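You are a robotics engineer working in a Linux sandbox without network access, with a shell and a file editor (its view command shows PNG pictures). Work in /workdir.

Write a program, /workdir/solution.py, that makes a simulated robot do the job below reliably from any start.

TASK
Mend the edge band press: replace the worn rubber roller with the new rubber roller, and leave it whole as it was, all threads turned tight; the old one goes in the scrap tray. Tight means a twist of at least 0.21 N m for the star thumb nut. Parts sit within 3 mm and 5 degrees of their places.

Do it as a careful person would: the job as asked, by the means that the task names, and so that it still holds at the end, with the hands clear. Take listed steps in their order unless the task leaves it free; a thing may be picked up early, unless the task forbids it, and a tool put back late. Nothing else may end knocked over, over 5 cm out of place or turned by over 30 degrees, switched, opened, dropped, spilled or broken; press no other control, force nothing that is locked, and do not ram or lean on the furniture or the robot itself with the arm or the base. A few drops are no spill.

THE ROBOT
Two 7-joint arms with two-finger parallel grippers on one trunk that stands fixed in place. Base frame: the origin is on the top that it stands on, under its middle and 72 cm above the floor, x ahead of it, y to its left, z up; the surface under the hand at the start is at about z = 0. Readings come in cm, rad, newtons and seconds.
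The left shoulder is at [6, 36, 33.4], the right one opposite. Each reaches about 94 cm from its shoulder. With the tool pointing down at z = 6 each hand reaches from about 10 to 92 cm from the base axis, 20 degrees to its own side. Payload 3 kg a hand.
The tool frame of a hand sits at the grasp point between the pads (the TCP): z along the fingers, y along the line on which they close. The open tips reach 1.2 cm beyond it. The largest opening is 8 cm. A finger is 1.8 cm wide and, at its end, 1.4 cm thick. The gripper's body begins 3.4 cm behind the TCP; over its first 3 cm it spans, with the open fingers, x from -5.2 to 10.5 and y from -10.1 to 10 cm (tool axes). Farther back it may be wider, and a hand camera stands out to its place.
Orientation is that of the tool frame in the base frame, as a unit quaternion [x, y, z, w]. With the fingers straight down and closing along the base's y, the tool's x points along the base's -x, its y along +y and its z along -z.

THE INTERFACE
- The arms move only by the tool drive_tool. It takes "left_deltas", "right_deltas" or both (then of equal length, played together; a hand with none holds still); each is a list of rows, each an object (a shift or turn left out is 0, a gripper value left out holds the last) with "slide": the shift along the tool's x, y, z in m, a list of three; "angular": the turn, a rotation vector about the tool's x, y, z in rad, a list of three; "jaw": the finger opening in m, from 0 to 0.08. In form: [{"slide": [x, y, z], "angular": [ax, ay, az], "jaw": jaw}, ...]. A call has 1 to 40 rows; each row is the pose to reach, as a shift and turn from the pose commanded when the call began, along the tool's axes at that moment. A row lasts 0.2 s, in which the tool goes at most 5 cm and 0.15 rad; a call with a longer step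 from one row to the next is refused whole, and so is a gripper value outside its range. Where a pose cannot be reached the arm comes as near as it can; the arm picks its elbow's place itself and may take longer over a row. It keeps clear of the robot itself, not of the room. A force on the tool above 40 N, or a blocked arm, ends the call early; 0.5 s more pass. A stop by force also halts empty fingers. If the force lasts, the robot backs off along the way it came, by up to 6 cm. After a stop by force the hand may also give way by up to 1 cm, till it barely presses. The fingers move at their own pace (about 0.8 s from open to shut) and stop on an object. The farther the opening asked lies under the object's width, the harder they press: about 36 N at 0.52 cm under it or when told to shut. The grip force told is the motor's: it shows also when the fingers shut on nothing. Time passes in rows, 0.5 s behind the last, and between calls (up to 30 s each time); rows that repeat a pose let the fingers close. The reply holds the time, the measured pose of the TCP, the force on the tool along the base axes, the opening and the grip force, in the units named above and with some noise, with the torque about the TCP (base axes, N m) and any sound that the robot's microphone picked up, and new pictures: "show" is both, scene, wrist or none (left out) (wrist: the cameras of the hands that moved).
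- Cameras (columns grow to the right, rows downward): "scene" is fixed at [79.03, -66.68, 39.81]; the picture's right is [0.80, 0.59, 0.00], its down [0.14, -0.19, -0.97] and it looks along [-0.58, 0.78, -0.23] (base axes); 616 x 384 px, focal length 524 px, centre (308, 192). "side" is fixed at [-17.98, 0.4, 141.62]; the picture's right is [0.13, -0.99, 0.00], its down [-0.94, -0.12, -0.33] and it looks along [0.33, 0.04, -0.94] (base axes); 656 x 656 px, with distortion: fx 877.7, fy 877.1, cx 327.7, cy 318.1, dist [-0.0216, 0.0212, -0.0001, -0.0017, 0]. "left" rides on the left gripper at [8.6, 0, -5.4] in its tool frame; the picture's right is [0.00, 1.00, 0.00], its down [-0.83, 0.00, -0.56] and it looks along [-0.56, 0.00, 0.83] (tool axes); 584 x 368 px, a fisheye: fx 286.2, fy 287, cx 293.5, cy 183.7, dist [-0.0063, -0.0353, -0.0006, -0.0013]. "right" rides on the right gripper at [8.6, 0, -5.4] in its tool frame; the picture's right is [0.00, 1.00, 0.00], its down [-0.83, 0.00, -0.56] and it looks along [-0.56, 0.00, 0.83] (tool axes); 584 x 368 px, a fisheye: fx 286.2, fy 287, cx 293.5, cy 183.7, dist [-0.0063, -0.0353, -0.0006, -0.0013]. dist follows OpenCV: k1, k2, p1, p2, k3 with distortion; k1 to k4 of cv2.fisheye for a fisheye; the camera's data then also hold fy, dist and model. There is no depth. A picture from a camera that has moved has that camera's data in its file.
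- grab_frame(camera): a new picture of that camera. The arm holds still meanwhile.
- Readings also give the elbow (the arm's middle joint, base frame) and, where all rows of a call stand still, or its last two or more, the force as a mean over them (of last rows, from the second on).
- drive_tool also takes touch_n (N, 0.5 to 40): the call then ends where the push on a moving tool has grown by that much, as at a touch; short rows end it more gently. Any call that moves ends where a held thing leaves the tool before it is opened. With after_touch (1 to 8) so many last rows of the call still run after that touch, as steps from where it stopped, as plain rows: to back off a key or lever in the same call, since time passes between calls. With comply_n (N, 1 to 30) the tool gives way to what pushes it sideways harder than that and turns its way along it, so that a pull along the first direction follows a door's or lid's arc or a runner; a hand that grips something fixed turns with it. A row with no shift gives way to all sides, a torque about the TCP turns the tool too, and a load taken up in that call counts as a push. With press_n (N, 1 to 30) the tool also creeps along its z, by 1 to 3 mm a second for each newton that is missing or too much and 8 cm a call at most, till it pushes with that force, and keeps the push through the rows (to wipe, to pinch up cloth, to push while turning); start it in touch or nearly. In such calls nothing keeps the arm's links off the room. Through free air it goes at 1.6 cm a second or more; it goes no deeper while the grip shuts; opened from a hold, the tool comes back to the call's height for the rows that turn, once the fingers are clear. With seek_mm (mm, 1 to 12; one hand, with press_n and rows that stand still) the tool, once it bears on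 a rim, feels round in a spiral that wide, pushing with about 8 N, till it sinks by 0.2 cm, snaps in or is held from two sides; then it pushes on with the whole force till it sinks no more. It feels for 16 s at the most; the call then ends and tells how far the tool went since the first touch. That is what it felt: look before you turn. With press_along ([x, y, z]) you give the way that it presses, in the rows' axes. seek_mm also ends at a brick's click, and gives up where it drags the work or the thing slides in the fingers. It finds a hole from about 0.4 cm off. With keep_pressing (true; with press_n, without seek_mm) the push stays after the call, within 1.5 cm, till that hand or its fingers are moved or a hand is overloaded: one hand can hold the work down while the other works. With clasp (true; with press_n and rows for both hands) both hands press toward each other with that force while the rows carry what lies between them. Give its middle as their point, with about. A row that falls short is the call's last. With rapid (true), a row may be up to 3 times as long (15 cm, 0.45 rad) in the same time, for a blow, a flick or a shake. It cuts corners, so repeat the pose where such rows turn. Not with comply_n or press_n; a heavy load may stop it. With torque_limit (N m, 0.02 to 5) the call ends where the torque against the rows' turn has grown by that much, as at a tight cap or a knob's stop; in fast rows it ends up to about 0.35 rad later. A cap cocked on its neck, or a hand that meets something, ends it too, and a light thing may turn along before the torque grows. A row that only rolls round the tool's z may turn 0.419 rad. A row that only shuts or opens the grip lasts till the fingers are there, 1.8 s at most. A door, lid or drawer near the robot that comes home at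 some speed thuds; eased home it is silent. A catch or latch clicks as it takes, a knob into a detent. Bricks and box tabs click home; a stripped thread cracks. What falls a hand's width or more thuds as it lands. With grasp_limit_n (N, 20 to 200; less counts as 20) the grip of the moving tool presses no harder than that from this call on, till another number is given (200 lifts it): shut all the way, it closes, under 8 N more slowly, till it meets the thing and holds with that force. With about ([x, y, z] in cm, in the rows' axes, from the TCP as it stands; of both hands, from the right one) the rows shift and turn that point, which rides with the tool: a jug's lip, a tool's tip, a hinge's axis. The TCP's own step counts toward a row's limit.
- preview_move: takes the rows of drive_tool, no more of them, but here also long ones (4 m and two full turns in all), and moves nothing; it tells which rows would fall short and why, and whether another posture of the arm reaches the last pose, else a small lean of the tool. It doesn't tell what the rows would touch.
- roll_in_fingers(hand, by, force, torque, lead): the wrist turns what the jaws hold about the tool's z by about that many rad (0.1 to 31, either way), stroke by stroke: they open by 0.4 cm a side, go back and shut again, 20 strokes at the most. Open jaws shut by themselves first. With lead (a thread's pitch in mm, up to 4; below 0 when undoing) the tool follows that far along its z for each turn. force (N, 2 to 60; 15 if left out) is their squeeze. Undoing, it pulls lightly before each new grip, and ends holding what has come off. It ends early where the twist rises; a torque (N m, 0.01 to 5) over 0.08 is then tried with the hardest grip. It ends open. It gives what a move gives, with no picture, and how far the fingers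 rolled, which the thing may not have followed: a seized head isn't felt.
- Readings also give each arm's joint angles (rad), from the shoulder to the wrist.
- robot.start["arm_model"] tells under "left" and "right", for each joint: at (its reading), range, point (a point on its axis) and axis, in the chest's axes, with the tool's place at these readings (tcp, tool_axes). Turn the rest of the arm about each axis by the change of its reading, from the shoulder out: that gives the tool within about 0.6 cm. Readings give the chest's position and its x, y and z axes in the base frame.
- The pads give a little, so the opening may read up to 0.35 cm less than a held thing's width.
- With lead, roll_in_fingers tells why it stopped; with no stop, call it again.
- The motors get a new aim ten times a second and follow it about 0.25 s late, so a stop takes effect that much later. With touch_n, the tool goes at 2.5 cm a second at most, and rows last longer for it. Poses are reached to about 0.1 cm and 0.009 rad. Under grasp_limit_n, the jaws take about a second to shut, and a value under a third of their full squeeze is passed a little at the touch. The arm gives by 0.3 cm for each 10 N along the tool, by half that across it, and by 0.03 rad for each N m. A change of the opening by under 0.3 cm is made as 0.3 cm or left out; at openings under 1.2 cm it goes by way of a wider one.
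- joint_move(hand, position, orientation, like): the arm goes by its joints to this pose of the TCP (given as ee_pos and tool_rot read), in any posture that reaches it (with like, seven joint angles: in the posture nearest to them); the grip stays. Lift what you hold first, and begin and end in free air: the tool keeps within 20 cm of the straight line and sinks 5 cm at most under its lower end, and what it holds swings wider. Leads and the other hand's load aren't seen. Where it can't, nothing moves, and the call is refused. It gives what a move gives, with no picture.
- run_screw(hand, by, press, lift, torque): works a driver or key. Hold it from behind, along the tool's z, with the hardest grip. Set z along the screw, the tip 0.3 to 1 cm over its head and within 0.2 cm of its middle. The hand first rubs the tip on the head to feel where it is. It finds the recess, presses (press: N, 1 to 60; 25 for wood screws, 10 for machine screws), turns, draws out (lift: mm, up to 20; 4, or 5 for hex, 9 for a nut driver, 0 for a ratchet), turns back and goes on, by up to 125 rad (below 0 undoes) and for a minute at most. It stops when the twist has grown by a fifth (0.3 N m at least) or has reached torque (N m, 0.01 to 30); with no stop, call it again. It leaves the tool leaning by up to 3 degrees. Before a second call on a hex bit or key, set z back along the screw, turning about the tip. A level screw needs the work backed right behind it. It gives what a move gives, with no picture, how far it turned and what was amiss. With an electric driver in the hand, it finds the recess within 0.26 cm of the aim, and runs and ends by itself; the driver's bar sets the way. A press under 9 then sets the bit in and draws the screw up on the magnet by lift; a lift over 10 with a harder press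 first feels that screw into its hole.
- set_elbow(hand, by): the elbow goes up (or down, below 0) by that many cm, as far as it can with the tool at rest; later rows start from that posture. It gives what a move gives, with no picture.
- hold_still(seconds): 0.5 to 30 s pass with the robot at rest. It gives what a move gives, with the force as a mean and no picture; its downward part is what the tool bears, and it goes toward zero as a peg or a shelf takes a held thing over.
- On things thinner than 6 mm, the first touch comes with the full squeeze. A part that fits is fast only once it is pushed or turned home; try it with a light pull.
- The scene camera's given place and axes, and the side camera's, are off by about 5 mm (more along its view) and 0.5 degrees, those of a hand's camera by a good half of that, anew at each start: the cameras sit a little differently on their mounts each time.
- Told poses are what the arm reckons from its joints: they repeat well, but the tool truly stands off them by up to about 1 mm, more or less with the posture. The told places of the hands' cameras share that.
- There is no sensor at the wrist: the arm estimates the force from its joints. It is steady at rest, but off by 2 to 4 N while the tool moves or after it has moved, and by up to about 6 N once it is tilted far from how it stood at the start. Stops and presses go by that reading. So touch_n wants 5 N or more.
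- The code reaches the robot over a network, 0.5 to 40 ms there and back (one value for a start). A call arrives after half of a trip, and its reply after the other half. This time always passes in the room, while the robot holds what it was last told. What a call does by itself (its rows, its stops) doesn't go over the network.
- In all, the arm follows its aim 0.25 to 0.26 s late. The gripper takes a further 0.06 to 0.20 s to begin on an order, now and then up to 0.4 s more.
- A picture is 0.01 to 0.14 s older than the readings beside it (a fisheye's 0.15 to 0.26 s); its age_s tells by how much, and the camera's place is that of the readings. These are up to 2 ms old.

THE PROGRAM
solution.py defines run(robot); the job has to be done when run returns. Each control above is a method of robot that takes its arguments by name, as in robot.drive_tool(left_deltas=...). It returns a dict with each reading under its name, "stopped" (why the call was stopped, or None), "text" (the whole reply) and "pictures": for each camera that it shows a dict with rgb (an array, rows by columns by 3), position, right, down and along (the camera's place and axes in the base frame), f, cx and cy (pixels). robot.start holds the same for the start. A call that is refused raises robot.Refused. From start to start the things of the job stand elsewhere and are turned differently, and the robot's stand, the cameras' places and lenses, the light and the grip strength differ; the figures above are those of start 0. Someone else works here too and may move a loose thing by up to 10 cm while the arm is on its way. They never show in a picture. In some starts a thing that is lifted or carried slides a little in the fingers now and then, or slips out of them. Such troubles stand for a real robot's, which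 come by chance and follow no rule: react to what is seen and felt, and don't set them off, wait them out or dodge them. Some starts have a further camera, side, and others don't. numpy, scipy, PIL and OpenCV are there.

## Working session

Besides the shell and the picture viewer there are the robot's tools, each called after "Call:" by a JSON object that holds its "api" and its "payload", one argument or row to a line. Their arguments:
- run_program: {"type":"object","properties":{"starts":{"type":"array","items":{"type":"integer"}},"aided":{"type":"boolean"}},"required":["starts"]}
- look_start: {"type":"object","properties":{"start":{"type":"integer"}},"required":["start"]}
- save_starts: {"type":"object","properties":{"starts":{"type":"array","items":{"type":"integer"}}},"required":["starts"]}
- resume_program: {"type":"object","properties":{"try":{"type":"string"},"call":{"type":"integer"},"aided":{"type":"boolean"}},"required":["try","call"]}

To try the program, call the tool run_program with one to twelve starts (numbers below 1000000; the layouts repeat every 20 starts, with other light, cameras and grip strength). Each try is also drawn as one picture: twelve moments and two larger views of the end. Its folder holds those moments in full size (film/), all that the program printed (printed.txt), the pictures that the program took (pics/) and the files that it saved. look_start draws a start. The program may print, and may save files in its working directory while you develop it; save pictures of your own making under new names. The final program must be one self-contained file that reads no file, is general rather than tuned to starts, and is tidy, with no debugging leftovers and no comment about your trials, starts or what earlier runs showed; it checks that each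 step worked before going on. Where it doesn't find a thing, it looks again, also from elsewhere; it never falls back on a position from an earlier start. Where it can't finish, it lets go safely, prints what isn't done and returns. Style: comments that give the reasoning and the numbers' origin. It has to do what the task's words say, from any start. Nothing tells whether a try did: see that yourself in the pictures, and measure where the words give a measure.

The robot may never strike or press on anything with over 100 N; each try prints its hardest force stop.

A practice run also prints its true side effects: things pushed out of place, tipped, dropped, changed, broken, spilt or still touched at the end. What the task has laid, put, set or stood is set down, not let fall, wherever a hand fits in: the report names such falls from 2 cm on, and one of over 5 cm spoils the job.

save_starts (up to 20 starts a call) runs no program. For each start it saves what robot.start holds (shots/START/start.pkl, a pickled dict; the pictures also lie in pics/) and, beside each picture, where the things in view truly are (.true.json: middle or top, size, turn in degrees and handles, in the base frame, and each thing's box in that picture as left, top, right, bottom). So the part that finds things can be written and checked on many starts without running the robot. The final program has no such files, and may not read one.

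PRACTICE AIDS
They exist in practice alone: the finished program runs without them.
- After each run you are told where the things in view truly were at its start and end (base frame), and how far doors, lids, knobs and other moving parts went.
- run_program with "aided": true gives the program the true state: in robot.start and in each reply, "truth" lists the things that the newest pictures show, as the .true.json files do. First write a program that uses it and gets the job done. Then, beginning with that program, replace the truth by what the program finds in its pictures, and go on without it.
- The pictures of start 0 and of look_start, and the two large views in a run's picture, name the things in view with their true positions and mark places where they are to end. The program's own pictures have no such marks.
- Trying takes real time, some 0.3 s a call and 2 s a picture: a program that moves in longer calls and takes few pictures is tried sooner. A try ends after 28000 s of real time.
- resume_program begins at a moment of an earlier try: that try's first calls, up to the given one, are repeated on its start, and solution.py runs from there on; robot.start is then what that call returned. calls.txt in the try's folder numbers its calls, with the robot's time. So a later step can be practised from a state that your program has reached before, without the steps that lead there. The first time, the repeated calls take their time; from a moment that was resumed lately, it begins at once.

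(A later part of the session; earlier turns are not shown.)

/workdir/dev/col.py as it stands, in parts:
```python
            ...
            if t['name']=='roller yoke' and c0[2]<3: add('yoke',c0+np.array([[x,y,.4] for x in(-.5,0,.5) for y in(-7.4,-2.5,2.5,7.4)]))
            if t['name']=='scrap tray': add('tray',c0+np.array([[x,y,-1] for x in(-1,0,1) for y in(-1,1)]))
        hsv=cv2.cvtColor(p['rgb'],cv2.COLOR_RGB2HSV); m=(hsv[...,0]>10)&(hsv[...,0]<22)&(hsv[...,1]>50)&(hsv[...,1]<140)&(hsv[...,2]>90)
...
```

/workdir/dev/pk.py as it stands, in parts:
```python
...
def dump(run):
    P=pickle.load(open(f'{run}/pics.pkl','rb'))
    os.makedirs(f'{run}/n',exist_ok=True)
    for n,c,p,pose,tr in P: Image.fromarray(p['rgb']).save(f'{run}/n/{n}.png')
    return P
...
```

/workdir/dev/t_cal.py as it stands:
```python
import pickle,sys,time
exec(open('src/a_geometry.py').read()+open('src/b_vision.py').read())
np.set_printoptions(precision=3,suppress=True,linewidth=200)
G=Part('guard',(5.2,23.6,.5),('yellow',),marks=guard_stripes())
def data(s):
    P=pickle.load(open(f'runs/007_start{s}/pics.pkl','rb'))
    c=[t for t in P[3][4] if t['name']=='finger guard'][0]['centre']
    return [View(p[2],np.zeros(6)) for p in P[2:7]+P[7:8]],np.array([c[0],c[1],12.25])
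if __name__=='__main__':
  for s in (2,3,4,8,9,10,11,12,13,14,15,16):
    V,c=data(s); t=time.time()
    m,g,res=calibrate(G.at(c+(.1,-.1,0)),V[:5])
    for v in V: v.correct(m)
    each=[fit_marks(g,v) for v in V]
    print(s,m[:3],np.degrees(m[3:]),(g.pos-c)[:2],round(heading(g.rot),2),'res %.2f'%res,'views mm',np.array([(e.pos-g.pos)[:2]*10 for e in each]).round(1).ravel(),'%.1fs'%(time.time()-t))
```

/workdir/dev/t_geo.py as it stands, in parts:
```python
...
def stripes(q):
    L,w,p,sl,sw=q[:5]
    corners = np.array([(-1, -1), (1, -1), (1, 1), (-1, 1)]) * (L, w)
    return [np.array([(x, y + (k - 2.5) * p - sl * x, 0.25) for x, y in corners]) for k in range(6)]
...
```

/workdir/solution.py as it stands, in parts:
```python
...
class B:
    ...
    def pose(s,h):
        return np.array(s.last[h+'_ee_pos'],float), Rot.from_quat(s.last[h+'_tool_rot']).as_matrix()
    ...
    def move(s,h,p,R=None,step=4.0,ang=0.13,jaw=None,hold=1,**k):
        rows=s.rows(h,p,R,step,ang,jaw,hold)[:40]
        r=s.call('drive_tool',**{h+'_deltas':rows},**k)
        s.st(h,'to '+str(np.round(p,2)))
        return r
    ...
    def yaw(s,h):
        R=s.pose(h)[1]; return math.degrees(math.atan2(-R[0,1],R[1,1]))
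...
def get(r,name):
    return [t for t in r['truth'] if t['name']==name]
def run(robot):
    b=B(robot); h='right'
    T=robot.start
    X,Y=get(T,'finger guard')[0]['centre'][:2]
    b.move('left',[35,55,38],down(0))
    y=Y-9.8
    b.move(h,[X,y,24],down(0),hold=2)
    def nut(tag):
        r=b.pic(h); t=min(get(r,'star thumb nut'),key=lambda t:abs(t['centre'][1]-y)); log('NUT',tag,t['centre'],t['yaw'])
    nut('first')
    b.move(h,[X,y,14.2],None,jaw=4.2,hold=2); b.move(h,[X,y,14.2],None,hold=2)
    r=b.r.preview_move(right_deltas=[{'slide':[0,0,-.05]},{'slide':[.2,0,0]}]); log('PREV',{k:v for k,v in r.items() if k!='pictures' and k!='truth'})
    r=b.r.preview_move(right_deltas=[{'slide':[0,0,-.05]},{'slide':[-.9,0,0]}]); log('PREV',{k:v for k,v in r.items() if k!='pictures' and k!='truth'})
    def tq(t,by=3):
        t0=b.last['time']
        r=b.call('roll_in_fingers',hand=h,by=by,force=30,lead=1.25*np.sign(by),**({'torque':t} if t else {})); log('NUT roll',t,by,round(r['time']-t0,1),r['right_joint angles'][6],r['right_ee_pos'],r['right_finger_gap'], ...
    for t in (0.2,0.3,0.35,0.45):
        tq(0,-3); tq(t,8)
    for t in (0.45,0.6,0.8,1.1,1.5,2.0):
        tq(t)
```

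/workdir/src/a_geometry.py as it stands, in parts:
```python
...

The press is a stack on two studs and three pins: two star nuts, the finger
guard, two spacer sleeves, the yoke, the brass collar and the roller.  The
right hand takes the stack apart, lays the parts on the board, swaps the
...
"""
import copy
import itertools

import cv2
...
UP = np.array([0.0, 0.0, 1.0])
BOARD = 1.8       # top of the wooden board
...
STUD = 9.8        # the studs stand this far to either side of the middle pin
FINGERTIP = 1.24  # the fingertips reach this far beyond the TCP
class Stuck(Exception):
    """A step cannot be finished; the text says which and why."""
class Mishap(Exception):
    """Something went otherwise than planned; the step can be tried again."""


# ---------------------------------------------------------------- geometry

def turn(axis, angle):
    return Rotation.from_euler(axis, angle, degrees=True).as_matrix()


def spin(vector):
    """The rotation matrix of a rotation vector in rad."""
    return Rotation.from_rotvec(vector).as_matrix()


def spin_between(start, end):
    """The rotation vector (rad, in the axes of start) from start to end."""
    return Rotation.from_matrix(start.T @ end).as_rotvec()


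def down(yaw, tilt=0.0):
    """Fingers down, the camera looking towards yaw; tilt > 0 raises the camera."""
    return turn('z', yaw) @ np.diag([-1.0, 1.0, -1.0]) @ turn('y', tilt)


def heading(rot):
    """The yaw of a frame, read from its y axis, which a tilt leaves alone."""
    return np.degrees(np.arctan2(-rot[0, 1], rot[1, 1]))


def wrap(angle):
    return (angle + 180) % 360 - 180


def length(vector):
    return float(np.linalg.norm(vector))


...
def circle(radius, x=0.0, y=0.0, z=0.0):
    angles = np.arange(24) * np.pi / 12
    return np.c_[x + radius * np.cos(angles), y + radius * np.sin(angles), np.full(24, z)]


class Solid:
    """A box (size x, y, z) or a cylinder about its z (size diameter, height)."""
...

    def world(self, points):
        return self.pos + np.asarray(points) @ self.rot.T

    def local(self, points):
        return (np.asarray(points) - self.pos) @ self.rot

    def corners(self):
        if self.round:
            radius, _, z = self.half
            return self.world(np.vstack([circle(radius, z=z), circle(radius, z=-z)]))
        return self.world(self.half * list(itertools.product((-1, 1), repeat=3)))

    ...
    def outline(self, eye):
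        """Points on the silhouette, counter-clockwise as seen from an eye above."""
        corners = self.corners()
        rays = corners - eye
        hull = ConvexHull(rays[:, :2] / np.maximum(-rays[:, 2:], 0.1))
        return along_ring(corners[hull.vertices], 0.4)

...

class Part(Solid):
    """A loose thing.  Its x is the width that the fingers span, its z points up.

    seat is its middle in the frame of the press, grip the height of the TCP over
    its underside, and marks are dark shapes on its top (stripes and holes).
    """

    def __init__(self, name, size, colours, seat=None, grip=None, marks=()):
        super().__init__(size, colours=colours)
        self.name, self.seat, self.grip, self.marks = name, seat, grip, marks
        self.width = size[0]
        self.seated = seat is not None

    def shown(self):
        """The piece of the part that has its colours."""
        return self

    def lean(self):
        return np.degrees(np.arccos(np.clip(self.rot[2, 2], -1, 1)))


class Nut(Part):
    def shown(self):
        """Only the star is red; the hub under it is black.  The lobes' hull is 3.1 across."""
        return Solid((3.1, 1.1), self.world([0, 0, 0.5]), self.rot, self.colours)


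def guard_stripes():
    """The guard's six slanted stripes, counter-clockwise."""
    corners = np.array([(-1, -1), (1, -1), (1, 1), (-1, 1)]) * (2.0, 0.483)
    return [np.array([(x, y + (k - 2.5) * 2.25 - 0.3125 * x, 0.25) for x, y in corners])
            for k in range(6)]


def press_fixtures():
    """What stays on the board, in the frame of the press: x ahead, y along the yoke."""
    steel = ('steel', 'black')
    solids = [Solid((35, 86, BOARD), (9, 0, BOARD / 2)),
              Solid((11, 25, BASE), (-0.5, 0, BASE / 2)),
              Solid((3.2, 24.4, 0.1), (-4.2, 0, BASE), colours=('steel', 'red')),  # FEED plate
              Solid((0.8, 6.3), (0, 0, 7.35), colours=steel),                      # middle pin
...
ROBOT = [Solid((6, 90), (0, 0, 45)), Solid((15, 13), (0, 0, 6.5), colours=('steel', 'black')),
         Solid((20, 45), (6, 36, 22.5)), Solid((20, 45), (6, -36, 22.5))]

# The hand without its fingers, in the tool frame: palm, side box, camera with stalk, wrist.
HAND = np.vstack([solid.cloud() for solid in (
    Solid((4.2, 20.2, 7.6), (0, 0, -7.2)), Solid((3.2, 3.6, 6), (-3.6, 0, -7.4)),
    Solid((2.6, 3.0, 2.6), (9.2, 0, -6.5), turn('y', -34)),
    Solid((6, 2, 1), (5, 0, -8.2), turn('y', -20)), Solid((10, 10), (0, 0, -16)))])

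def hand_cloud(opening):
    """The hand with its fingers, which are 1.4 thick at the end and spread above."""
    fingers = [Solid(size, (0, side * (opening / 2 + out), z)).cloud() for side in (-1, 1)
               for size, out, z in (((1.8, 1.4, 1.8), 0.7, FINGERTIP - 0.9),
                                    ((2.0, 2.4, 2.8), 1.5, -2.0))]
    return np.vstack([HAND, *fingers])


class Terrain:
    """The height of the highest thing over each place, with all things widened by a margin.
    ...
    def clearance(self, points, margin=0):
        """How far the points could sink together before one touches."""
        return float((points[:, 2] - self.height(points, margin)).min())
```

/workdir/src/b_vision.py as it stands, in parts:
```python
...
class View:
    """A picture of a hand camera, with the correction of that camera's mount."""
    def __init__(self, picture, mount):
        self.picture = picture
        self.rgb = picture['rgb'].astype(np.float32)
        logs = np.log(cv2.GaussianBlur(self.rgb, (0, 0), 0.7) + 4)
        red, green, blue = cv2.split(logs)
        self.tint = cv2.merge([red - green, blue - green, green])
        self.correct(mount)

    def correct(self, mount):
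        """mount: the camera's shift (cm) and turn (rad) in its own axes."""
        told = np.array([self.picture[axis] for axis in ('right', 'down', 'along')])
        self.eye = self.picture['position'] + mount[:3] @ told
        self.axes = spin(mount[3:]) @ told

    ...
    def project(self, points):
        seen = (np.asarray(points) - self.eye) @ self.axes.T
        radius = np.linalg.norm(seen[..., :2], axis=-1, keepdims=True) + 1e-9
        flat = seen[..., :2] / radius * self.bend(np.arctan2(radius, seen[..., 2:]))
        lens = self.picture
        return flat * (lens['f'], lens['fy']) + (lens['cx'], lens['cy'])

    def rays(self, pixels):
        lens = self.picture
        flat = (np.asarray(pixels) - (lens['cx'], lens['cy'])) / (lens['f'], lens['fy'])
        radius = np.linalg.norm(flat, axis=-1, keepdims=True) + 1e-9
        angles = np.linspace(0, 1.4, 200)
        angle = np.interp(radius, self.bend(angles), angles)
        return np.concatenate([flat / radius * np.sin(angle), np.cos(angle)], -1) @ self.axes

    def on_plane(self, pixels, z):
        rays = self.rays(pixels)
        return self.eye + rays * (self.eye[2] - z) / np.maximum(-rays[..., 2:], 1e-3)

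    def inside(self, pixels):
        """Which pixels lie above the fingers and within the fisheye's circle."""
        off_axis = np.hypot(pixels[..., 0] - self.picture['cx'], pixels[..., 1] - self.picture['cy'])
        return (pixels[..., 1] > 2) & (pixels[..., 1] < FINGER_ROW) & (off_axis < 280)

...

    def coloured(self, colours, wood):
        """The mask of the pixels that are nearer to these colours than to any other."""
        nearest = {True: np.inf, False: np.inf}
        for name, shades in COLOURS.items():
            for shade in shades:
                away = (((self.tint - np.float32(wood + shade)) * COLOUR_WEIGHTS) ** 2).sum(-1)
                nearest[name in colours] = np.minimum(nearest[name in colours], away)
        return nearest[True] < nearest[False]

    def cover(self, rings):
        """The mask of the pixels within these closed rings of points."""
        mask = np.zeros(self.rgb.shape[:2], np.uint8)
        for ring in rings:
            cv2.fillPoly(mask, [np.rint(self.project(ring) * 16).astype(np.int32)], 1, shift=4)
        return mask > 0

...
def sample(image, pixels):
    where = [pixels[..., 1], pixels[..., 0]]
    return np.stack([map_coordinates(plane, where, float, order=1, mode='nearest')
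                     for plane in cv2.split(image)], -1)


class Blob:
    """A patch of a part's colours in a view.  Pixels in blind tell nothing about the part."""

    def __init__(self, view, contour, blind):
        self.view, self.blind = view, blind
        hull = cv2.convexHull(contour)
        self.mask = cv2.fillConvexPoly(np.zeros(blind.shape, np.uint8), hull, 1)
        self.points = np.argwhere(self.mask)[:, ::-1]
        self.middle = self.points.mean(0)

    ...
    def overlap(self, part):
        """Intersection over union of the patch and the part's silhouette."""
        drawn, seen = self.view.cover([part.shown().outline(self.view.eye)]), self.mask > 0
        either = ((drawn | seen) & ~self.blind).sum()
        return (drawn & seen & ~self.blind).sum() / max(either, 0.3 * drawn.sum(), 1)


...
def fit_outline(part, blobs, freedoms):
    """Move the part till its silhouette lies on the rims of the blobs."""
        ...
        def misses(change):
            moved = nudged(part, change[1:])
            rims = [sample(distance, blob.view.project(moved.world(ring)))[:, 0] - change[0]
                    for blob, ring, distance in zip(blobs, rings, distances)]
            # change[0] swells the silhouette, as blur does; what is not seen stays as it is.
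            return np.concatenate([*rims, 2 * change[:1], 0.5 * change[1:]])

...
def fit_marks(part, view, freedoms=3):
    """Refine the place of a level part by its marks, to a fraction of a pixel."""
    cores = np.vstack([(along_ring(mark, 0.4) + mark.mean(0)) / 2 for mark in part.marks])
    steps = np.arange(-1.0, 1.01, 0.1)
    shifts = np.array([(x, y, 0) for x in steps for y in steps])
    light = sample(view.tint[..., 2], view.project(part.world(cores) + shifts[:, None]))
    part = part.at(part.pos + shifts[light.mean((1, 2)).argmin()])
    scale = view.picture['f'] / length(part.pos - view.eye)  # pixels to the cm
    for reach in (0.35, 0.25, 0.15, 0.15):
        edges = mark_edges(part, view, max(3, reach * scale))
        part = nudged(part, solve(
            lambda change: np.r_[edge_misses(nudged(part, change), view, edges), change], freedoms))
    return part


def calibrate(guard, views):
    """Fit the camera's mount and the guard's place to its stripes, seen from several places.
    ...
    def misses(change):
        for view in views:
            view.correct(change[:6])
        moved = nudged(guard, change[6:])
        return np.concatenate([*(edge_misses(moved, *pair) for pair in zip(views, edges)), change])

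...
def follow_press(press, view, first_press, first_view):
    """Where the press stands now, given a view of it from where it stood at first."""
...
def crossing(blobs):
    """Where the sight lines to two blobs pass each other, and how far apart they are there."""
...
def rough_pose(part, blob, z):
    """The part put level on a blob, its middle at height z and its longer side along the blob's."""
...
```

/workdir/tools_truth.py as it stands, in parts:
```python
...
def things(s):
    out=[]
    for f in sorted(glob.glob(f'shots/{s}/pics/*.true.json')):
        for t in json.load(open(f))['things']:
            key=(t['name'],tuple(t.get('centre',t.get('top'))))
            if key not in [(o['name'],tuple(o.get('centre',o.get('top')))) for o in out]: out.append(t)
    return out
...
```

```bash
cd /workdir; sed -i 's|cores = np.vstack(\[(along_ring(mark, 0.4) + mark.mean(0)) / 2 for mark in part.marks\])|cores = np.vstack([0.9 * along_ring(mark, 0.3) + 0.1 * mark.mean(0) for mark in part.marks])|' src/b_vision.py; python dev/t_cal.py | cut -c1-160 | head -5
cat > src/c_arm.py <<'EOF'
# -------------------------------------------------------------------- arms

class Arm:
    """One arm: its readings, its moves, and the part that it holds."""
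    REACH = (30, 77)      # from the shoulder, with the fingers down near the board
    WRIST = (-3.65, 2.08)  # the last joint's range in rad
    TOUCH = 9             # N; the force reading wanders by up to 6 N on the move

    def __init__(self, robot, side):
        self.robot, self.side, self.reading = robot, side, robot.start
        self.sign = 1 if side == 'right' else -1  # the left arm is the right one's mirror image
        self.shoulder = np.array([6.0, -36.0 * self.sign])
        self.first_joints = self.read('joint angles')
        self.mount, self.wood = np.zeros(6), None
        self.opening = 8.0
        self.load = None  # the held part, placed in the tool frame

    def read(self, name):
        return self.reading[f'{self.side}_{name}']

    @property
    def pos(self):
        return np.array(self.read('ee_pos'), float)

    @property
    def rot(self):
        return Rotation.from_quat(self.read('tool_rot')).as_matrix()

    @property
    def wrist(self):
        return self.read('joint angles')[6]

    def carried(self, pos=None, rot=None):
        """The held part as it is now, or as it would be with the hand at this pose."""
        pos, rot = self.pos if pos is None else pos, self.rot if rot is None else rot
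        return self.load.at(pos + rot @ self.load.pos, rot @ self.load.rot)

    # -- what the arm can do

    def bearing(self, pos):
        x, y = pos[:2] - self.shoulder
        return np.degrees(np.arctan2(y, x))

    def wrist_at(self, pos, rot):
        """The last joint's angle (rad) at a pose: it makes up the bearing less the yaw."""
        middle = np.degrees(np.mean(self.WRIST))
        return np.radians(middle + wrap(self.sign * (self.bearing(pos) - heading(rot)) - middle))

    def yaw_at(self, pos, wrist):
        return self.bearing(pos) - self.sign * np.degrees(wrist)

    def near(self, pos):
        return self.REACH[0] <= length(pos[:2] - self.shoulder) <= self.REACH[1]

    def reaches(self, pos, rot):
        """Within reach, and the last joint 0.45 rad off its stops, where the elbow would swing."""
        return self.near(pos) and self.WRIST[0] + 0.45 < self.wrist_at(pos, rot) < self.WRIST[1] - 0.45

    def swing(self, pos, rot):
        """The change of yaw to a pose, the way round that the last joint allows."""
        yaw_now = self.yaw_at(self.pos, self.wrist_at(self.pos, self.rot))
        return self.yaw_at(pos, self.wrist_at(pos, rot)) - yaw_now

    def can_follow(self, poses):
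        rows = self.rows(self.thinned(poses, 12, 0.8)[:40])
        return 'short' not in self.robot.preview_move(**{f'{self.side}_deltas': rows})['text']

    # -- moves

    def call(self, control, **arguments):
        """Give an order.  Returns why it was stopped, or an empty text."""
        self.reading = getattr(self.robot, control)(**arguments)
        return self.reading['stopped'] or ''

    def drive(self, rows, **options):
        stop = self.call('drive_tool', **{f'{self.side}_deltas': rows}, **options)
        if self.load and ('left the tool' in stop or not self.grips()):
            part, self.load = self.carried(), None
            raise Slip(part)
        return stop

    def grips(self):
        """Empty fingers close to the opening asked; a part keeps them 0.45 or more above it."""
        return self.read('finger_gap') > self.opening + 0.25

    def thinned(self, poses, step, angle):
        """Poses along a path from here, no farther apart than step (cm) and angle (rad)."""
        path = [(self.pos, self.rot), *poses]
        turns = [spin_between(a[1], b[1]) for a, b in zip(path, path[1:])]
        efforts = [max(length(b[0] - a[0]) / step, length(t) / angle, 1e-6)
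                   for a, b, t in zip(path, path[1:], turns)]
        ends = np.cumsum(efforts)
        result = []
        for at in np.linspace(0, ends[-1], int(ends[-1]) + 2)[1:]:
            k = min(np.searchsorted(ends, at), len(ends) - 1)
            share = 1 - (ends[k] - at) / efforts[k]
            (start, rot), (end, _) = path[k], path[k + 1]
            result.append((start + share * (end - start), rot @ spin(share * turns[k])))
        return result

    def rows(self, poses):
        """Rows count from the measured pose, so each call also makes up the last one's miss."""
        rows, last = [], np.zeros(3)
        for pos, rot in poses:
            vector = spin_between(self.rot, rot)
            # Beyond half a turn, go on the same way round.
            beyond = vector * (1 - 2 * np.pi / max(length(vector), 1e-9))
            last = min(vector, beyond, key=lambda option: length(option - last))
            rows.append({'slide': ((pos - self.pos) @ self.rot / 100).tolist(),
                         'angular': last.tolist()})
        return rows

    def follow(self, poses, step):
        """Go along a path through free air; a row lasts 0.2 s and may turn 0.15 rad."""
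        poses = self.thinned(poses, step, 0.13)
        poses.append(poses[-1])
        for first in range(0, len(poses), 40):
            if self.drive(self.rows(poses[first:first + 40])):
                raise Mishap(f'the {self.side} hand was stopped on its way')
        pos, rot = poses[-1]
        if length(pos - self.pos) > 0.8 or length(spin_between(self.rot, rot)) > 0.08:
            raise Mishap(f'the {self.side} hand fell short of its aim')

    def feel(self, pos, rot=None, step=0.3):
        """Go straight to a pose, slowly; True if a touch ended the move."""
        poses = self.thinned([(pos, self.rot if rot is None else rot)], step, 0.05)
        return any(self.drive(self.rows(poses[first:first + 40]), touch_n=self.TOUCH)
                   for first in range(0, len(poses), 40))

    def feel_to(self, z, expected=None, step=0.3):
        """Go straight up or down to height z; True if something is in the way.

        The force reading now and then feigns a touch, so one that comes unexpected
        counts only if the hand stops at the same height again.
        """
        aim, rot, last = np.r_[self.pos[:2], z], self.rot, np.inf
        while self.feel(aim, rot, step):
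            height = self.pos[2]
            if abs(height - last) < 0.15 or (expected is not None and abs(height - expected) < 0.2):
                return True
            last, step = height, min(step, 0.2)
        return False

    def settle(self, pos, rot):
        """Creep down to a pose, making up the joints' lag.  True if something is in the way.

        Friction leaves the hand up to 1 mm and half a degree off, in a way that depends
        on how it came; so the last corrections are made while it already sinks.
        """
        for rest in (0.5, 0.3, 0.2, 0.1, 0):
            if self.feel(pos + rest * UP, rot, 0.25) and self.feel(pos + rest * UP, rot, 0.2):
                return True
        return False

    def set_jaws(self, opening):
        self.opening = min(opening, 8.0)
        self.drive([{'jaw': self.opening / 100}] * 2)

    def let_go(self, opening):
        self.load = None
        self.set_jaws(opening)

    def unwind(self):
        """A strong tilt may leave the wrist flipped; go back to the posture of the start."""
        if abs(self.wrist - self.wrist_at(self.pos, self.rot)) > 0.8:
            quaternion = Rotation.from_matrix(self.rot).as_quat().tolist()
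            self.call('joint_move', hand=self.side, position=self.pos.tolist(),
                      orientation=quaternion, like=self.first_joints)

    def look(self):
        picture = self.robot.grab_frame(camera=self.side)['pictures'][self.side]
        return View(picture, self.mount)

    def route(self, pos, rot, terrain):
        """A path to a pose, or to the lowest free place over it, and straight as seen from above.

        A load goes no higher than it must, so that it comes to no harm should it slip out.
        """
        cloud = hand_cloud(self.load.width if self.load else self.opening)
        margin, gap = (1.2, 0.9) if self.load else (1.8, 1.5)
        if self.load:
            cloud = np.vstack([cloud, self.load.cloud()])
        swing = self.swing(pos, rot)
        lean = spin_between(self.rot, turn('z', -swing) @ rot)
        count = int(max(length(pos - self.pos) / 0.8, abs(swing) / 5, length(lean) / 0.08)) + 2
        shares = np.linspace(0, 1, count)
        places = self.pos + np.outer(shares, pos - self.pos)
        rots = [turn('z', swing * share) @ self.rot @ spin(lean * share) for share in shares]
        need = np.array([place[2] + gap - terrain.clearance(place + cloud @ turned.T, margin)
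                         for place, turned in zip(places, rots)])
        need = np.max([need, np.r_[need[1:], need[-1]], np.r_[need[0], need[:-1]]], axis=0)
        kept = [0, -1] if self.load else slice(None)
        need[kept] = np.maximum(need, places[:, 2])[kept]
        # Rise once and sink once, rather than dip between two things.
        places[:, 2] = np.minimum(np.maximum.accumulate(need), np.maximum.accumulate(need[::-1])[::-1])
        return list(zip(places, rots))

    def travel(self, pos, rot, terrain):
        self.follow(self.route(pos, rot, terrain), 1.5 if self.load else 3.0)

    def twist(self, angle, squeeze, loose, pitch):
        """One stroke on a nut: turn back with loose fingers, grip, and turn by angle (rad)."""
        def roll(start, end, advance):
            count = int(abs(end - start) / 0.41) + 1  # a pure roll may be 0.419 rad a row
            return [{'angular': [0, 0, start + (end - start) * k / count],
                     'slide': [0, 0, advance * k / count / 100]} for k in range(1, count + 1)]

        back = (self.WRIST[0] + 0.25 if angle > 0 else self.WRIST[1] - 0.25) - self.wrist
        rows = [{'jaw': loose / 100}, *roll(0, back, 0)]
        rows += [rows[-1], dict(rows[-1], jaw=squeeze / 100)]
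        rows += roll(back, back + angle, pitch * angle / (2 * np.pi))
        self.opening = squeeze
        return self.drive(rows)


EOF
python - <<'EOF'
s=open('/workdir/src/a_geometry.py').read()
s=s.replace('''the step can be tried again."""
''','''the step can be tried again."""


class Slip(Mishap):
    """A part has left the fingers; last_seen is the part as it was held."""

    def __init__(self, last_seen):
        super().__init__(f'the {last_seen.name} slipped out of the fingers')
        self.last_seen = last_seen
''')
open('/workdir/src/a_geometry.py','w').write(s)
EOF
grep -n -A22 "def unscrew\|stroke" runs/006_start0/solution.py | sed -n 1,60p
```

```text
2 [ 0.116  0.177 -0.323] [-0.348  0.49  -1.022] [ 0.075 -0.056] -1.32 res 0.22 views mm [ 0.  -0.   0.2 -0.1  0.1  0.1 -0.4 -0.   0.   0.2 -0.3  0.7] 0.5s
3 [ 0.132  0.085 -0.285] [ 0.024  0.342 -0.469] [ 0.01  -0.083] -0.7 res 0.17 views mm [-0.1  0.  -0.   0.1  0.1 -0.1  0.1  0.  -0.2 -0.1 -0.2  0.3] 0.5s
4 [-0.242 -0.097  0.126] [ 0.187  0.039 -0.182] [-0.014 -0.145] -0.64 res 0.21 views mm [-0.2  0.1  0.   0.   0.3 -0.1 -0.5  0.2  0.2 -0.1  0.1  0.2] 0.5s
8 [ 0.312 -0.206 -0.285] [-0.004  0.509 -0.135] [-0.117 -0.057] -0.65 res 0.23 views mm [-0.1  0.   0.1 -0.1  0.1  0.2  0.6 -0.4 -0.6  0.3  0.   0.2] 0.5s
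9 [0.03  0.042 0.163] [ 0.227  0.293 -0.019] [-0.131 -0.034] -0.4 res 0.20 views mm [-0.2  0.1 -0.2  0.   0.1  0.2  0.2 -0.1  0.  -0.   0.4 -0.3] 0.5s
58:def unscrew(b,h,X,y):
59-    b.move(h,[X,y,19],down(0),jaw=4.2)
60-    b.toq7(h,1.85)
61-    b.move(h,[X,y,14.3],down(b.yaw(h)),step=1.5)
62-    for i in range(8):
63-        rows=[{'jaw':0.025}]+[{'angular':[0,0,-S*i/13]} for i in range(1,14)]
64-        if i<7:
65-            rows+=[dict(rows[-1]),dict(rows[-1],jaw=0.038)]
66-            rows+=[{'angular':[0,0,-S*i/13]} for i in range(12,-1,-1)]
67-            rows+=[{'slide':[0,0,-0.00104]}]
68:        b.call('drive_tool',right_deltas=rows); b.st(h,'stroke')
69-    b.pic(h,'nut')
70-def tol(b,h,name,zup,zdown,offs):
71-    p,R=b.pose(h)
72-    b.move(h,[p[0],p[1],zup],R,step=0.5,touch_n=25)
73-    for dx,dy,da in offs:
74-        q=p+R@np.array([dx,dy,0]); Q=Rot.from_euler('z',da,degrees=True).as_matrix()@R
75-        b.move(h,[q[0],q[1],zup],Q); b.move(h,[q[0],q[1],zup],Q)
76-        b.pic(h,name)
77-        b.move(h,[q[0],q[1],zdown],Q,step=0.25,touch_n=10)
78-        log('TOL',name,dx,dy,da,'reached',round(b.pose(h)[0][2]-zdown,2), 'lat',np.round(R.T@(b.pose(h)[0]-p),2)[:2],b.last[h+'_force'])
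79-        b.move(h,[q[0],q[1],zup],Q,step=0.5,touch_n=25)
80-        if b.last[h+'_finger_force']<5: log('LOST'); return
81-    b.pic(h,name)
82-OFF=[(0,0,0),(0,.1,0),(.1,0,0),(0,-.15,0),(0,.2,0),(-.2,0,0),(0,.3,0)]
83-YAW=[(0,0,0),(0,0,.6),(0,0,-1.0),(0,.1,0),(.1,0,0),(0,-.15,0),(0,0,1.5),(0,.2,0)]
84-def park(b,h,x,y,z,jaw,R=None):
85-    p,_=b.pose(h)
86-    b.move(h,[p[0],p[1],19],None)
87-    b.move(h,[x,y,19],R,step=3); b.move(h,[x,y,z+1.5],R); b.move(h,[x,y,z-1],R,step=0.3,touch_n=6); b.jaw(h,jaw); b.move(h,[x,y,19],R)
88-def run(robot):
89-    b=B(robot); h='right'
90-    T=robot.start['truth']
--
103:            b.call('drive_tool',right_deltas=rows,torque_limit=0.25); b.st(h,'stroke'); b.pic(h,'nut')
104-            if b.last['stopped']: break
105-            b.roll(h,-S,pre=[{'jaw':0.038}],post=[{'slide':[0,0,0.00104]}])
106-        b.call('hold_still',seconds=1); b.st(h,'still')
107-        if X<25:
108-            b.call('roll_in_fingers',hand=h,by=3.0,force=30,lead=1.25,torque=0.35); b.st(h,'rif'); b.pic(h,'nut')
109-            b.jaw(h,2.5)
110-        else:
111-            for i in range(5):
112-                b.roll(h,0.04); 
113-                if abs(b.last[h+'_wrist_torque'][2])>0.6: break
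114-            b.pic(h,'nut'); b.jaw(h,3.8); b.jaw(h,2.5)
115-        for i in range(14):
116-            b.roll(h,-0.015)
117-        b.pic(h,'nut')
118-        return
119-    for k,y in enumerate((Y-9.8,Y+9.8)):
120-        unscrew(b,h,X,y)
121-        p,R=b.pose(h)
122-        b.move(h,p+[0,0,3],None,step=0.3,touch_n=10)
123-        b.toq7(h,-0.5)
124-        park(b,h,X+10,Y-22+6*k,3.6,4.5,down(90))
125-    b.move(h,[X,Y,18],down(90),jaw=7); b.move(h,[X,Y,12.9],down(90),step=1.5); b.move(h,[X,Y,12.9],down(90))
```

```bash
cd /workdir; python - <<'EOF'
s=open('src/c_arm.py').read()
a=s.index("    def twist(")
s=s[:a]+'''    def stroke(self, angle, regrip=None, **options):
        """Turn a nut by angle (rad, clockwise).

        regrip is (opening, advance): first loosen the fingers so far, follow the nut along
        its thread by so much, and turn back to the far end of the wrist's range.
        """
        def roll(start, end, advance):
            count = int(abs(end - start) / 0.41) + 1  # a pure roll may be 0.419 rad a row
            return [{'angular': [0, 0, start + (end - start) * k / count],
                     'slide': [0, 0, advance / 100]} for k in range(1, count + 1)]

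        rows, back, advance = [], 0.0, 0.0
        if regrip:
            loose, advance = regrip
            back = self.sign * (self.stroke_start(angle) - self.wrist)
            rows = [{'jaw': loose / 100}, *roll(0, 0, advance), *roll(0, back, advance)]
            rows += [rows[-1], dict(rows[-1], jaw=self.opening / 100)]
        return self.drive(rows + roll(back, back + angle, advance), **options)

    def stroke_start(self, angle):
        return self.WRIST[0] + 0.25 if angle * self.sign > 0 else self.WRIST[1] - 0.25


'''
open('src/c_arm.py','w').write(s)

s=open('src/a_geometry.py').read()
a=s.index("class Part(Solid)"); b=s.index("def guard_stripes")
s=s[:a]+'''class Part(Solid):
    """A loose thing.  Its x is the width that the fingers span, its z points up.

    seat is its middle in the frame of the press, and spot the place in that frame near
    which it is laid by.  grip is the height of the TCP over its underside, and marks are
    dark shapes on its top (stripes or holes).
    """
    EITHER_WAY_UP = True

    def __init__(self, name, size, colours, seat=None, spot=None, grip=None, marks=()):
        super().__init__(size, colours=colours)
        self.name, self.seat, self.spot, self.grip, self.marks = name, seat, spot, grip, marks
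        self.width = size[0]
        # seated: on its studs or pin.  level: upright on a flat surface.  placed: where
        # the hand left it, as far as is known.  unknown: not to be found at present.
        self.state = 'unknown'
        self.seen_from = None  # the yaw of the look that last measured it

    def put(self, pose, state):
        self.pos, self.rot, self.state = pose.pos, pose.rot, state

    def shown(self):
        """The piece of the part that has its colours."""
        return self

    def pieces(self):
        return [self]

    def lean(self):
        return np.degrees(np.arccos(np.clip(self.rot[2, 2], -1, 1)))

    def rests(self, yaw):
        """The ways it may lie on a flat surface: its turn and the height of its middle."""
        ways = [(turn('z', yaw), self.half[2])]
        if self.round:
            ways += [(turn('z', a) @ turn('y', 90), self.half[0]) for a in (0, 45, 90, 135)]
        return ways

    def righting(self, axis):
        """The hand's tilt that best stands up a part with this axis in the tool frame.

        Also returns the lean that is left: at the board the hand can tilt only from -35
        (the camera touches) to 50 degrees (the box opposite does).
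        """
        tilt = np.degrees(np.arctan2(axis[0], -axis[2]))
        tilt = 7.5 + (wrap(2 * (tilt - 7.5)) / 2 if self.EITHER_WAY_UP else wrap(tilt - 7.5))
        possible = np.clip(tilt, -35, 50)
        return possible, abs(tilt - possible)

    def holds(self):
        """Poses of the hand that grip the part: (cost, position, turn, room to go higher)."""
        top_grip = self.world([0, 0, self.grip - self.half[2]])
        # The pads must cover 0.38 of its side at the least.
        room = 2 * self.half[2] + FINGERTIP - 0.38 - self.grip
        if not self.round:
            return [(abs(off), top_grip + off * self.rot[:, 1], self.rot @ down(yaw), room)
                    for yaw in (90, -90) for off in (0, -2.5, 2.5)]
        if self.lean() < 12:
            return [(0, top_grip, down(yaw), room) for yaw in range(0, 360, 10)]
        # It lies or leans: close across its axis, tilted so that it can be stood up.
        axis = self.rot[:, 2]
        yaws = [np.degrees(np.arctan2(axis[1], axis[0])) + more for more in (0, 180)]
        if self.lean() > 168:
            yaws = range(0, 360, 20)
        return [(self.righting(axis @ down(yaw, tilt))[1] / 8 + abs(tilt) / 100, self.pos,
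                 down(yaw, tilt), 0.75) for yaw in yaws for tilt in (50, 40, 25, 10, 0, -20, -35)]


class Nut(Part):
    EITHER_WAY_UP = False

    def shown(self):
        """Only the star is red; the hub under it is black.  The lobes' hull is 3.1 across."""
        return Solid((3.1, 1.1), self.world([0, 0, 0.5]), self.rot, self.colours)

    def rests(self, yaw):
        return [(np.eye(3), self.half[2]), (turn('y', 180), self.half[2])]


class Tray(Part):
    def pieces(self):
        x, y, z = 2 * self.half
        walls = [((0.6, y, z), (side * (x - 0.6) / 2, 0, 0)) for side in (-1, 1)]
        walls += [((x, 0.6, z), (0, side * (y - 0.6) / 2, 0)) for side in (-1, 1)]
        floor = ((x, y, 0.4), (0, 0, 0.2 - z / 2))
        return [Solid(size, self.world(pos), self.rot) for size, pos in (*walls, floor)]

    def rests(self, yaw):
        """It is nearly square, so its blob does not tell which way it is turned."""
        return [(turn('z', yaw + more), self.half[2]) for more in (0, 45, 90, 135)]


'''+s[b:]
s=s.replace('''# The hand without its fingers, in the tool frame: palm, side box, camera with stalk, wrist.
HAND = np.vstack([solid.cloud() for solid in (''','''# The hand without its fingers, in the tool frame: palm, side box, camera with stalk, wrist.
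# It is taken 0.25 lower than it is, for safety.
CAMERA = np.array([8.6, 0, -5.4])
HAND = (0, 0, 0.25) + np.vstack([solid.cloud() for solid in (''')
s=s.replace("def hand_cloud(opening):","@functools.cache\ndef hand_cloud(opening):").replace("import copy\n","import copy\nimport functools\n")
open('src/a_geometry.py','w').write(s)
EOF
cat > src/d_workplace.py <<'EOF'
# ------------------------------------------------------ finding the things

class Workplace:
    """The arms, the things on the board, and the ways of finding out where these are."""

    def __init__(self, robot):
        self.right, self.left = Arm(robot, 'right'), Arm(robot, 'left')
        self.press = None       # the frame of the press, once it is found
        self.first_look = None  # the press and a view of it, to measure shifts against

        # The long parts are laid by in front of the press, far enough apart for the
        # fingers; the small ones to the right of them, out of their way.
        aside = (10, -18)
        holes = [circle(0.5, 0, y, 0.4) for y in (-STUD, -5, 0, 5, STUD)]
        self.nuts = [Nut('star nut', (3.2, 2.1), ('red',), (0, y, 13.55), aside, 1.7)
                     for y in (-STUD, STUD)]
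        self.guard = Part('finger guard', (5.2, 23.6, 0.5), ('yellow',), (0, 0, 12.25),
                          (20, 0), 1.05, guard_stripes())
        self.spacers = [Part('spacer sleeve', (2.0, 1.8), ('black',), (0, y, 11.1), aside, 1.4)
                        for y in (-STUD, STUD)]
        self.yoke = Part('yoke', (2.8, 22.8, 0.8), ('steel', 'black'), (0, 0, 9.8),
                         (13, 0), 1.3, holes)
        self.collar = Part('brass collar', (2.8, 1.2), ('yellow',), (0, 0, 8.8), aside, 1.35)
        self.worn = Part('worn roller', (4.4, 4.0), ('brown', 'black', 'yellow'), (0, 0, 6.2),
                         aside, 3.4)
        self.new = Part('new roller', (4.4, 4.0), ('orange',), (0, 0, 6.2), aside, 3.4)
        self.tray = Tray('scrap tray', (10, 12, 3.5), ('blue',))
        self.stack = [*self.nuts, self.guard, *self.spacers, self.yoke, self.collar, self.worn]
        self.things = [*self.stack, self.new, self.tray]

    # -- what is known

    def seat_of(self, part):
        return part.at(self.press.world(part.seat), self.press.rot)

    def set_press(self, press):
        self.press = press
        for part in self.things:
            if part.state == 'seated':
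                part.put(self.seat_of(part), 'seated')

    def solids(self, without=None):
        if self.press is None:
            return list(ROBOT)
        fixtures = [solid.at(self.press.world(solid.pos), self.press.rot @ solid.rot)
                    for solid in press_fixtures()]
        loose = [part for part in self.things if part is not without and part.state != 'unknown']
        return [*ROBOT, *fixtures, *loose]

    def terrain(self, without=None):
        return Terrain([piece for solid in self.solids(without) for piece in solid.pieces()])

    # -- getting a view

    def rest(self, arm):
        """Hold an arm up at its own side, out of the other one's way."""
        pos = np.array([38.0, -52.0 * arm.sign, 48.0])
        if length(arm.pos - pos) > 3:
            arm.travel(pos, down(0), self.terrain())
            arm.unwind()

    def use(self, arm):
        self.rest(self.left if arm is self.right else self.right)
        return arm

    def arm_for(self, pos):
        """The right arm if it can work there, since only its camera is calibrated."""
        return self.left if self.left.near(pos) and not self.right.near(pos) else self.right

    def view_from(self, arm, pos, rot):
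        self.use(arm).travel(np.array(pos, float), rot, self.terrain())
        view = arm.look()
        # The wood's colour is the median over the board (before that is found, over the
        # bench in front of the robot, most of which the board covers).
        x, y = np.meshgrid(np.arange(-6, 25), np.arange(-35, 36))
        points = np.c_[x.ravel(), y.ravel(), np.full(x.size, BOARD)]
        if self.press is None:
            points += (24, 5, 0)
        else:
            points = self.press.world(points)
            points = points[self.terrain().height(points, 1.8) < BOARD + 0.1]
        pixels = view.project(points)
        pixels = pixels[view.inside(pixels)]
        if len(pixels) > 100 or arm.wood is None:
            arm.wood = np.median(sample(view.tint, pixels), axis=0)
        view.wood = arm.wood
        return view

    def overviews(self):
        """Views from high up with the camera nearly straight down, each from a new place."""
        for x, y in ((9, -10), (2, 0), (16, 2), (8, -24), (9, 12)):
            pos = np.array([24.0 + x, 8 + y, 36]) if self.press is None else self.press.world([x, y, 36])
            if self.right.near(pos):
                yield self.view_from(self.right, pos, down(0, 25))

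    def close_view(self, part, unlike=None):
        """A near view of the place where the part is thought to be.

        It comes from a side where nothing hides the part, for a long part broadside, and
        if unlike is a yaw, from well away from that.
        """
        arm, others, everything = self.arm_for(part.pos), self.terrain(part), self.terrain()
        rim = part.at(part.pos + 0.3 * UP).corners()
        options = []
        for yaw in np.arange(0, 360, 15) + heading(part.rot) * (not part.round):
            rot = down(yaw)
            # 27 degrees off the vertical puts the part a little above the picture's middle.
            sight = turn('z', yaw) @ turn('y', -27) @ -UP
            for farther in (0, 4, 8, 13):
                eye = part.pos - (16 + 0.4 * part.half.max() + farther) * sight
                pos = eye - rot @ CAMERA
                hand = pos + hand_cloud(arm.opening) @ rot.T
                if arm.reaches(pos, rot) and everything.clearance(hand, 1.8) > 1.5:
                    lines = rim + np.linspace(0.03, 1, 50)[:, None, None] * (eye - rim)
                    hidden = (lines[..., 2] < others.height(lines)).any(0).mean()
                    cost = 8 * hidden + farther / 6 + abs(arm.swing(pos, rot)) / 180
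                    if unlike is not None:
                        cost += 6 * (abs(wrap(yaw - unlike)) < 70)
                    elif not part.round:
                        cost += 4 * abs(np.sin(np.radians(yaw - heading(part.rot))))
                    options.append((cost, pos, rot))
                    break
        if not options:
            return None
        _, pos, rot = min(options, key=lambda option: option[0])
        view = self.view_from(arm, pos, rot)
        view.yaw = heading(rot)
        return view

    # -- reading a view

    def blobs(self, part, view):
        """The patches of the part's colours that no other thing accounts for, of a fitting size."""
        rings = []
        for solid in self.solids(part):
            if set(solid.colours) & set(part.colours):
                rings.append(solid.shown().outline(view.eye))
            elif solid is self.guard and 'black' in part.colours:
                rings += [solid.world(mark) for mark in solid.marks]
        alike = cv2.dilate(view.cover(rings).astype(np.uint8), np.ones((7, 7))) > 0
        pixels = view.pixels()
        ground = view.on_plane(pixels, BOARD)
        if self.press is None:
            beyond = np.hypot(ground[..., 0] - 25, ground[..., 1] / 2) > 24
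        else:
            # The leaflets show the parts too, and the bench is as grey as steel.
            x, y, _ = np.moveaxis(self.press.local(ground), -1, 0)
            back, side = (-8, 42) if 'steel' in part.colours else (-20, 48)
            beyond = (x > 26) | (x < back) | (np.abs(y) > side)
        unseen = beyond | ~view.inside(pixels)
        blind = alike | unseen
        mask = (view.coloured(part.colours) & ~unseen).astype(np.uint8)
        count, labels = cv2.connectedComponents(cv2.morphologyEx(mask, cv2.MORPH_OPEN, np.ones((3, 3))))
        labels[blind] = 0
        found = []
        for label in np.nonzero(np.bincount(labels.ravel(), minlength=count)[1:] > 40)[0] + 1:
            blob = Blob(view, labels == label, blind)
            drawn = view.cover([rough_pose(part, blob, BOARD + part.half[2]).shown().outline(view.eye)])
            if 0.2 < len(blob.points) / max(drawn.sum(), 1) < 3.5:
                found.append(blob)
        return found

    def nearest_blob(self, part, view):
        if view is None:
            return None
        expected = view.project(part.pos)
        return min(self.blobs(part, view), key=lambda blob: length(blob.middle - expected), default=None)

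    def resting_poses(self, part, blob, terrain, upright=False):
        """The part fitted to a blob in each way that it may rest on what lies behind that."""
        ray = blob.view.eye + np.outer(np.arange(5, 90, 0.1), blob.view.rays(blob.middle))
        poses = []
        for rot, height in part.rests(heading(rough_pose(part, blob, BOARD).rot)):
            if rot[2, 2] > 0.9 or not upright:
                support = terrain.height(ray[np.argmax(ray[:, 2] - height <= terrain.height(ray))])
                pose = part.at(rough_pose(part, blob, support + height).pos, rot)
                poses.append(fit_outline(pose, [blob], 3))
        return poses

    def best_pose(self, part, blobs, terrain):
        """The pose that best explains two blobs seen from different sides, and its overlap."""
        # The left camera is not calibrated, so its two views may disagree by a cm or more.
        agree = 0.5 if self.arm_for(part.pos) is self.right else 1.6
        options = []
        for pose in self.resting_poses(part, blobs[0], terrain):
            other = fit_outline(pose, blobs[1:], 2)
            if length(other.pos - pose.pos) < agree:
                # A part mostly rests flat, so that wins over a free fit that is no better.
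                score = (blobs[0].overlap(pose) + blobs[1].overlap(other)) / 2 + 0.04
                options.append((score, pose.at((pose.pos + other.pos) / 2), 'level'))
        if part.seat is not None:
            middle = crossing(blobs)[0]
            starts = [rough_pose(part, blobs[0], middle[2]).at(middle), self.seat_of(part)]
            if part.round:
                starts += [part.at(middle, turn('z', yaw) @ turn('y', lean))
                           for yaw in range(0, 360, 60) for lean in (50, 90)]
            for start in starts:
                pose = fit_outline(start, blobs, 6)
                options.append((np.mean([blob.overlap(pose) for blob in blobs]), pose, 'askew'))
        return max(options, key=lambda option: option[0], default=(0, part, 'askew'))

    def examine(self, part):
        """Look closely where the part is thought to be.  True if it is there; its pose is then set."""
        terrain = self.terrain(part)
        blob = self.nearest_blob(part, self.close_view(part))
        if blob is None:
            return False
        pose = max(self.resting_poses(part, blob, terrain, upright=True), key=blob.overlap)
        state = 'level'
        # One view will do for a part that stands as the hand left it, or as it was last seen.
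        if part.state != 'level' or blob.overlap(pose) < 0.82 or length(pose.pos - part.pos) > 1.2:
            if length(blob.middle - blob.view.project(part.pos)) > 45:
                part.put(pose, 'askew')
                blob = self.nearest_blob(part, self.close_view(part))
            other = blob and self.close_view(part, unlike=blob.view.yaw)
            pairs = [[blob, second] for second in self.blobs(part, other)] if other else []
            if not pairs:
                return False
            score, pose, state = self.best_pose(part, min(pairs, key=lambda p: crossing(p)[1]), terrain)
            if score < 0.6:
                return False
        if pose.lean() > 90 and part.EITHER_WAY_UP:
            pose = pose.at(pose.pos, pose.rot @ turn('y', 180))
        if pose.lean() > 12:
            state = 'askew'
        if state == 'level' and part.marks:
            pose = fit_marks(pose, blob.view)
        if part.seat is not None and pose.lean() < 8:
            off = pose.pos - self.seat_of(part).pos
            if length(off[:2]) < 0.6 and abs(off[2]) < 1.0:
                pose, state = self.seat_of(part), 'seated'
        part.put(pose, state)
        part.seen_from = blob.view.yaw
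        return True

    def glimpses(self, part, view):
        """Likely poses of a part in an overview, the best fitting first."""
        terrain = self.terrain(part)
        options = [(blob.overlap(pose), pose) for blob in self.blobs(part, view)
                   for pose in [max(self.resting_poses(part, blob, terrain, True), key=blob.overlap)]]
        return [pose for score, pose in sorted(options, key=lambda option: -option[0]) if score > 0.3]

    def locate(self, part):
        """Find a loose thing: first where it should be, then all over the board."""
        if part.state != 'unknown' and self.examine(part):
            return
        part.state = 'unknown'
        for view in self.overviews():
            for pose in self.glimpses(part, view)[:3]:
                part.put(pose, 'askew')
                if self.examine(part):
                    return
                part.state = 'unknown'
        raise Stuck(f'the {part.name} is not to be found')

    def take_stock(self):
        """Check in an overview that the loose things are where they should be."""
        view = next(self.overviews())
        for part in self.things:
            if part.state in ('level', 'askew'):
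                drawn = view.cover([part.shown().outline(view.eye)]) & view.inside(view.pixels())
                if not drawn.any() or view.coloured(part.colours)[drawn].mean() < 0.4:
                    self.locate(part)

    # -- the press

    def find_press(self):
        """Find the press by its yellow guard, and calibrate the right camera on the stripes."""
        for overview in self.overviews():
            # Seen against the board, the raised guard looks larger than it is.
            poses = [(blob, fit_outline(rough_pose(self.guard, blob, self.guard.seat[2]), [blob], 3))
                     for blob in self.blobs(self.guard, overview)]
            poses = [pose for blob, pose in poses if blob.overlap(pose) > 0.7]
            if not poses:
                continue
            guard = poses[0]
            for part in self.stack:
                part.state = 'seated'
            self.set_press(Solid((0, 0), np.r_[guard.pos[:2], 0], guard.rot))
            # Turns of the hand show the mount's shift, moves along the guard its twist,
            # and different heights its lean.
            views = [self.view_from(self.right, self.press.world(pos), self.press.rot @ down(yaw))
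                     for pos, yaw in (((3, -7, 25), 0), ((0, 6, 19), 0), ((0, 0, 18.5), 90),
                                      ((0, 5, 19), 180), ((-1, -6, 21), 180))]
            mount, guard, miss = calibrate(guard, views)
            if miss < 0.6:
                self.right.mount = mount
                overview.correct(mount)
                self.set_press(Solid((0, 0), np.r_[guard.pos[:2], 0], guard.rot))
                self.first_look = (self.press, self.view_of_press())
                return overview
        raise Stuck('the press is not to be found')

    def view_of_press(self):
        return self.view_from(self.right, self.press.world([0, 0, 19]), self.press.rot @ down(0))

    def check_press(self):
        """The press is not fixed to the board, and the work on it may have shifted it."""
        self.set_press(follow_press(self.press, self.view_of_press(), *self.first_look))

    def survey(self):
        overview = self.find_press()
        for part in (self.tray, self.new):
            poses = self.glimpses(part, overview)
            if poses:
                part.put(poses[0], 'askew')
        for part in (self.tray, self.new):
            if part.state == 'unknown':
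                self.locate(part)


EOF
cat > src/e_job.py <<'EOF'
# ----------------------------------------------------------------- the job

PITCH = 0.125     # of the studs' thread
ENGAGED = 0.76    # length of thread in a tight nut, which makes 6.1 turns
STROKE = 5.2      # rad; as much as the wrist can turn in one go
# The job asks for 0.21 N m.  The torque reading is off by up to 0.1 N m, and the fingers
# slip on the star at about 0.5 N m.
TIGHT = 0.33
TRIES = 10


class Job(Workplace):

    # -- taking a part and putting it down

    def fits(self, arm, part, pos, rot, terrain, room):
        """Whether the open hand has room at a pose: (cost, height to add, opening), or None.

        It may go up to room higher.  A wide opening and a wide berth are preferred; the
        wide opening is for parts that are known only roughly.
        """
        if not arm.reaches(pos, rot):
            return None
        choices = [(1.5, 1.2), (1.4, 0.8), (1.2, 0.4), (0.8, 0.2)]
        if arm is self.left or part.state == 'askew':
            choices.insert(0, (3.0, 1.2))
        for rank, (extra, margin) in enumerate(choices):
            opening = min(part.width + extra, 8.0)
            lack = max(0, 0.06 - terrain.clearance(pos + hand_cloud(opening) @ rot.T, margin))
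            if lack <= room:
                return rank + 2 * lack, lack, opening
        return None

    def grasps(self, arm, part):
        """The poses at which an arm can take a part, the best first: (position, turn, opening)."""
        terrain, options = self.terrain(part), []
        for cost, pos, rot, room in part.holds():
            fit = self.fits(arm, part, pos, rot, terrain, room)
            if fit:
                cost += fit[0] + abs(arm.swing(pos, rot)) / 360
                if part.state == 'level' and part.seen_from is not None:
                    # A look tells less well how far off a part is than how far aside, so
                    # let the fingers, which centre it, close along the line of sight.
                    cost += abs(np.cos(np.radians(heading(rot) - part.seen_from)))
                options.append((cost, pos + fit[1] * UP, rot, fit[2]))
        return [option[1:] for option in sorted(options, key=lambda option: option[0])]

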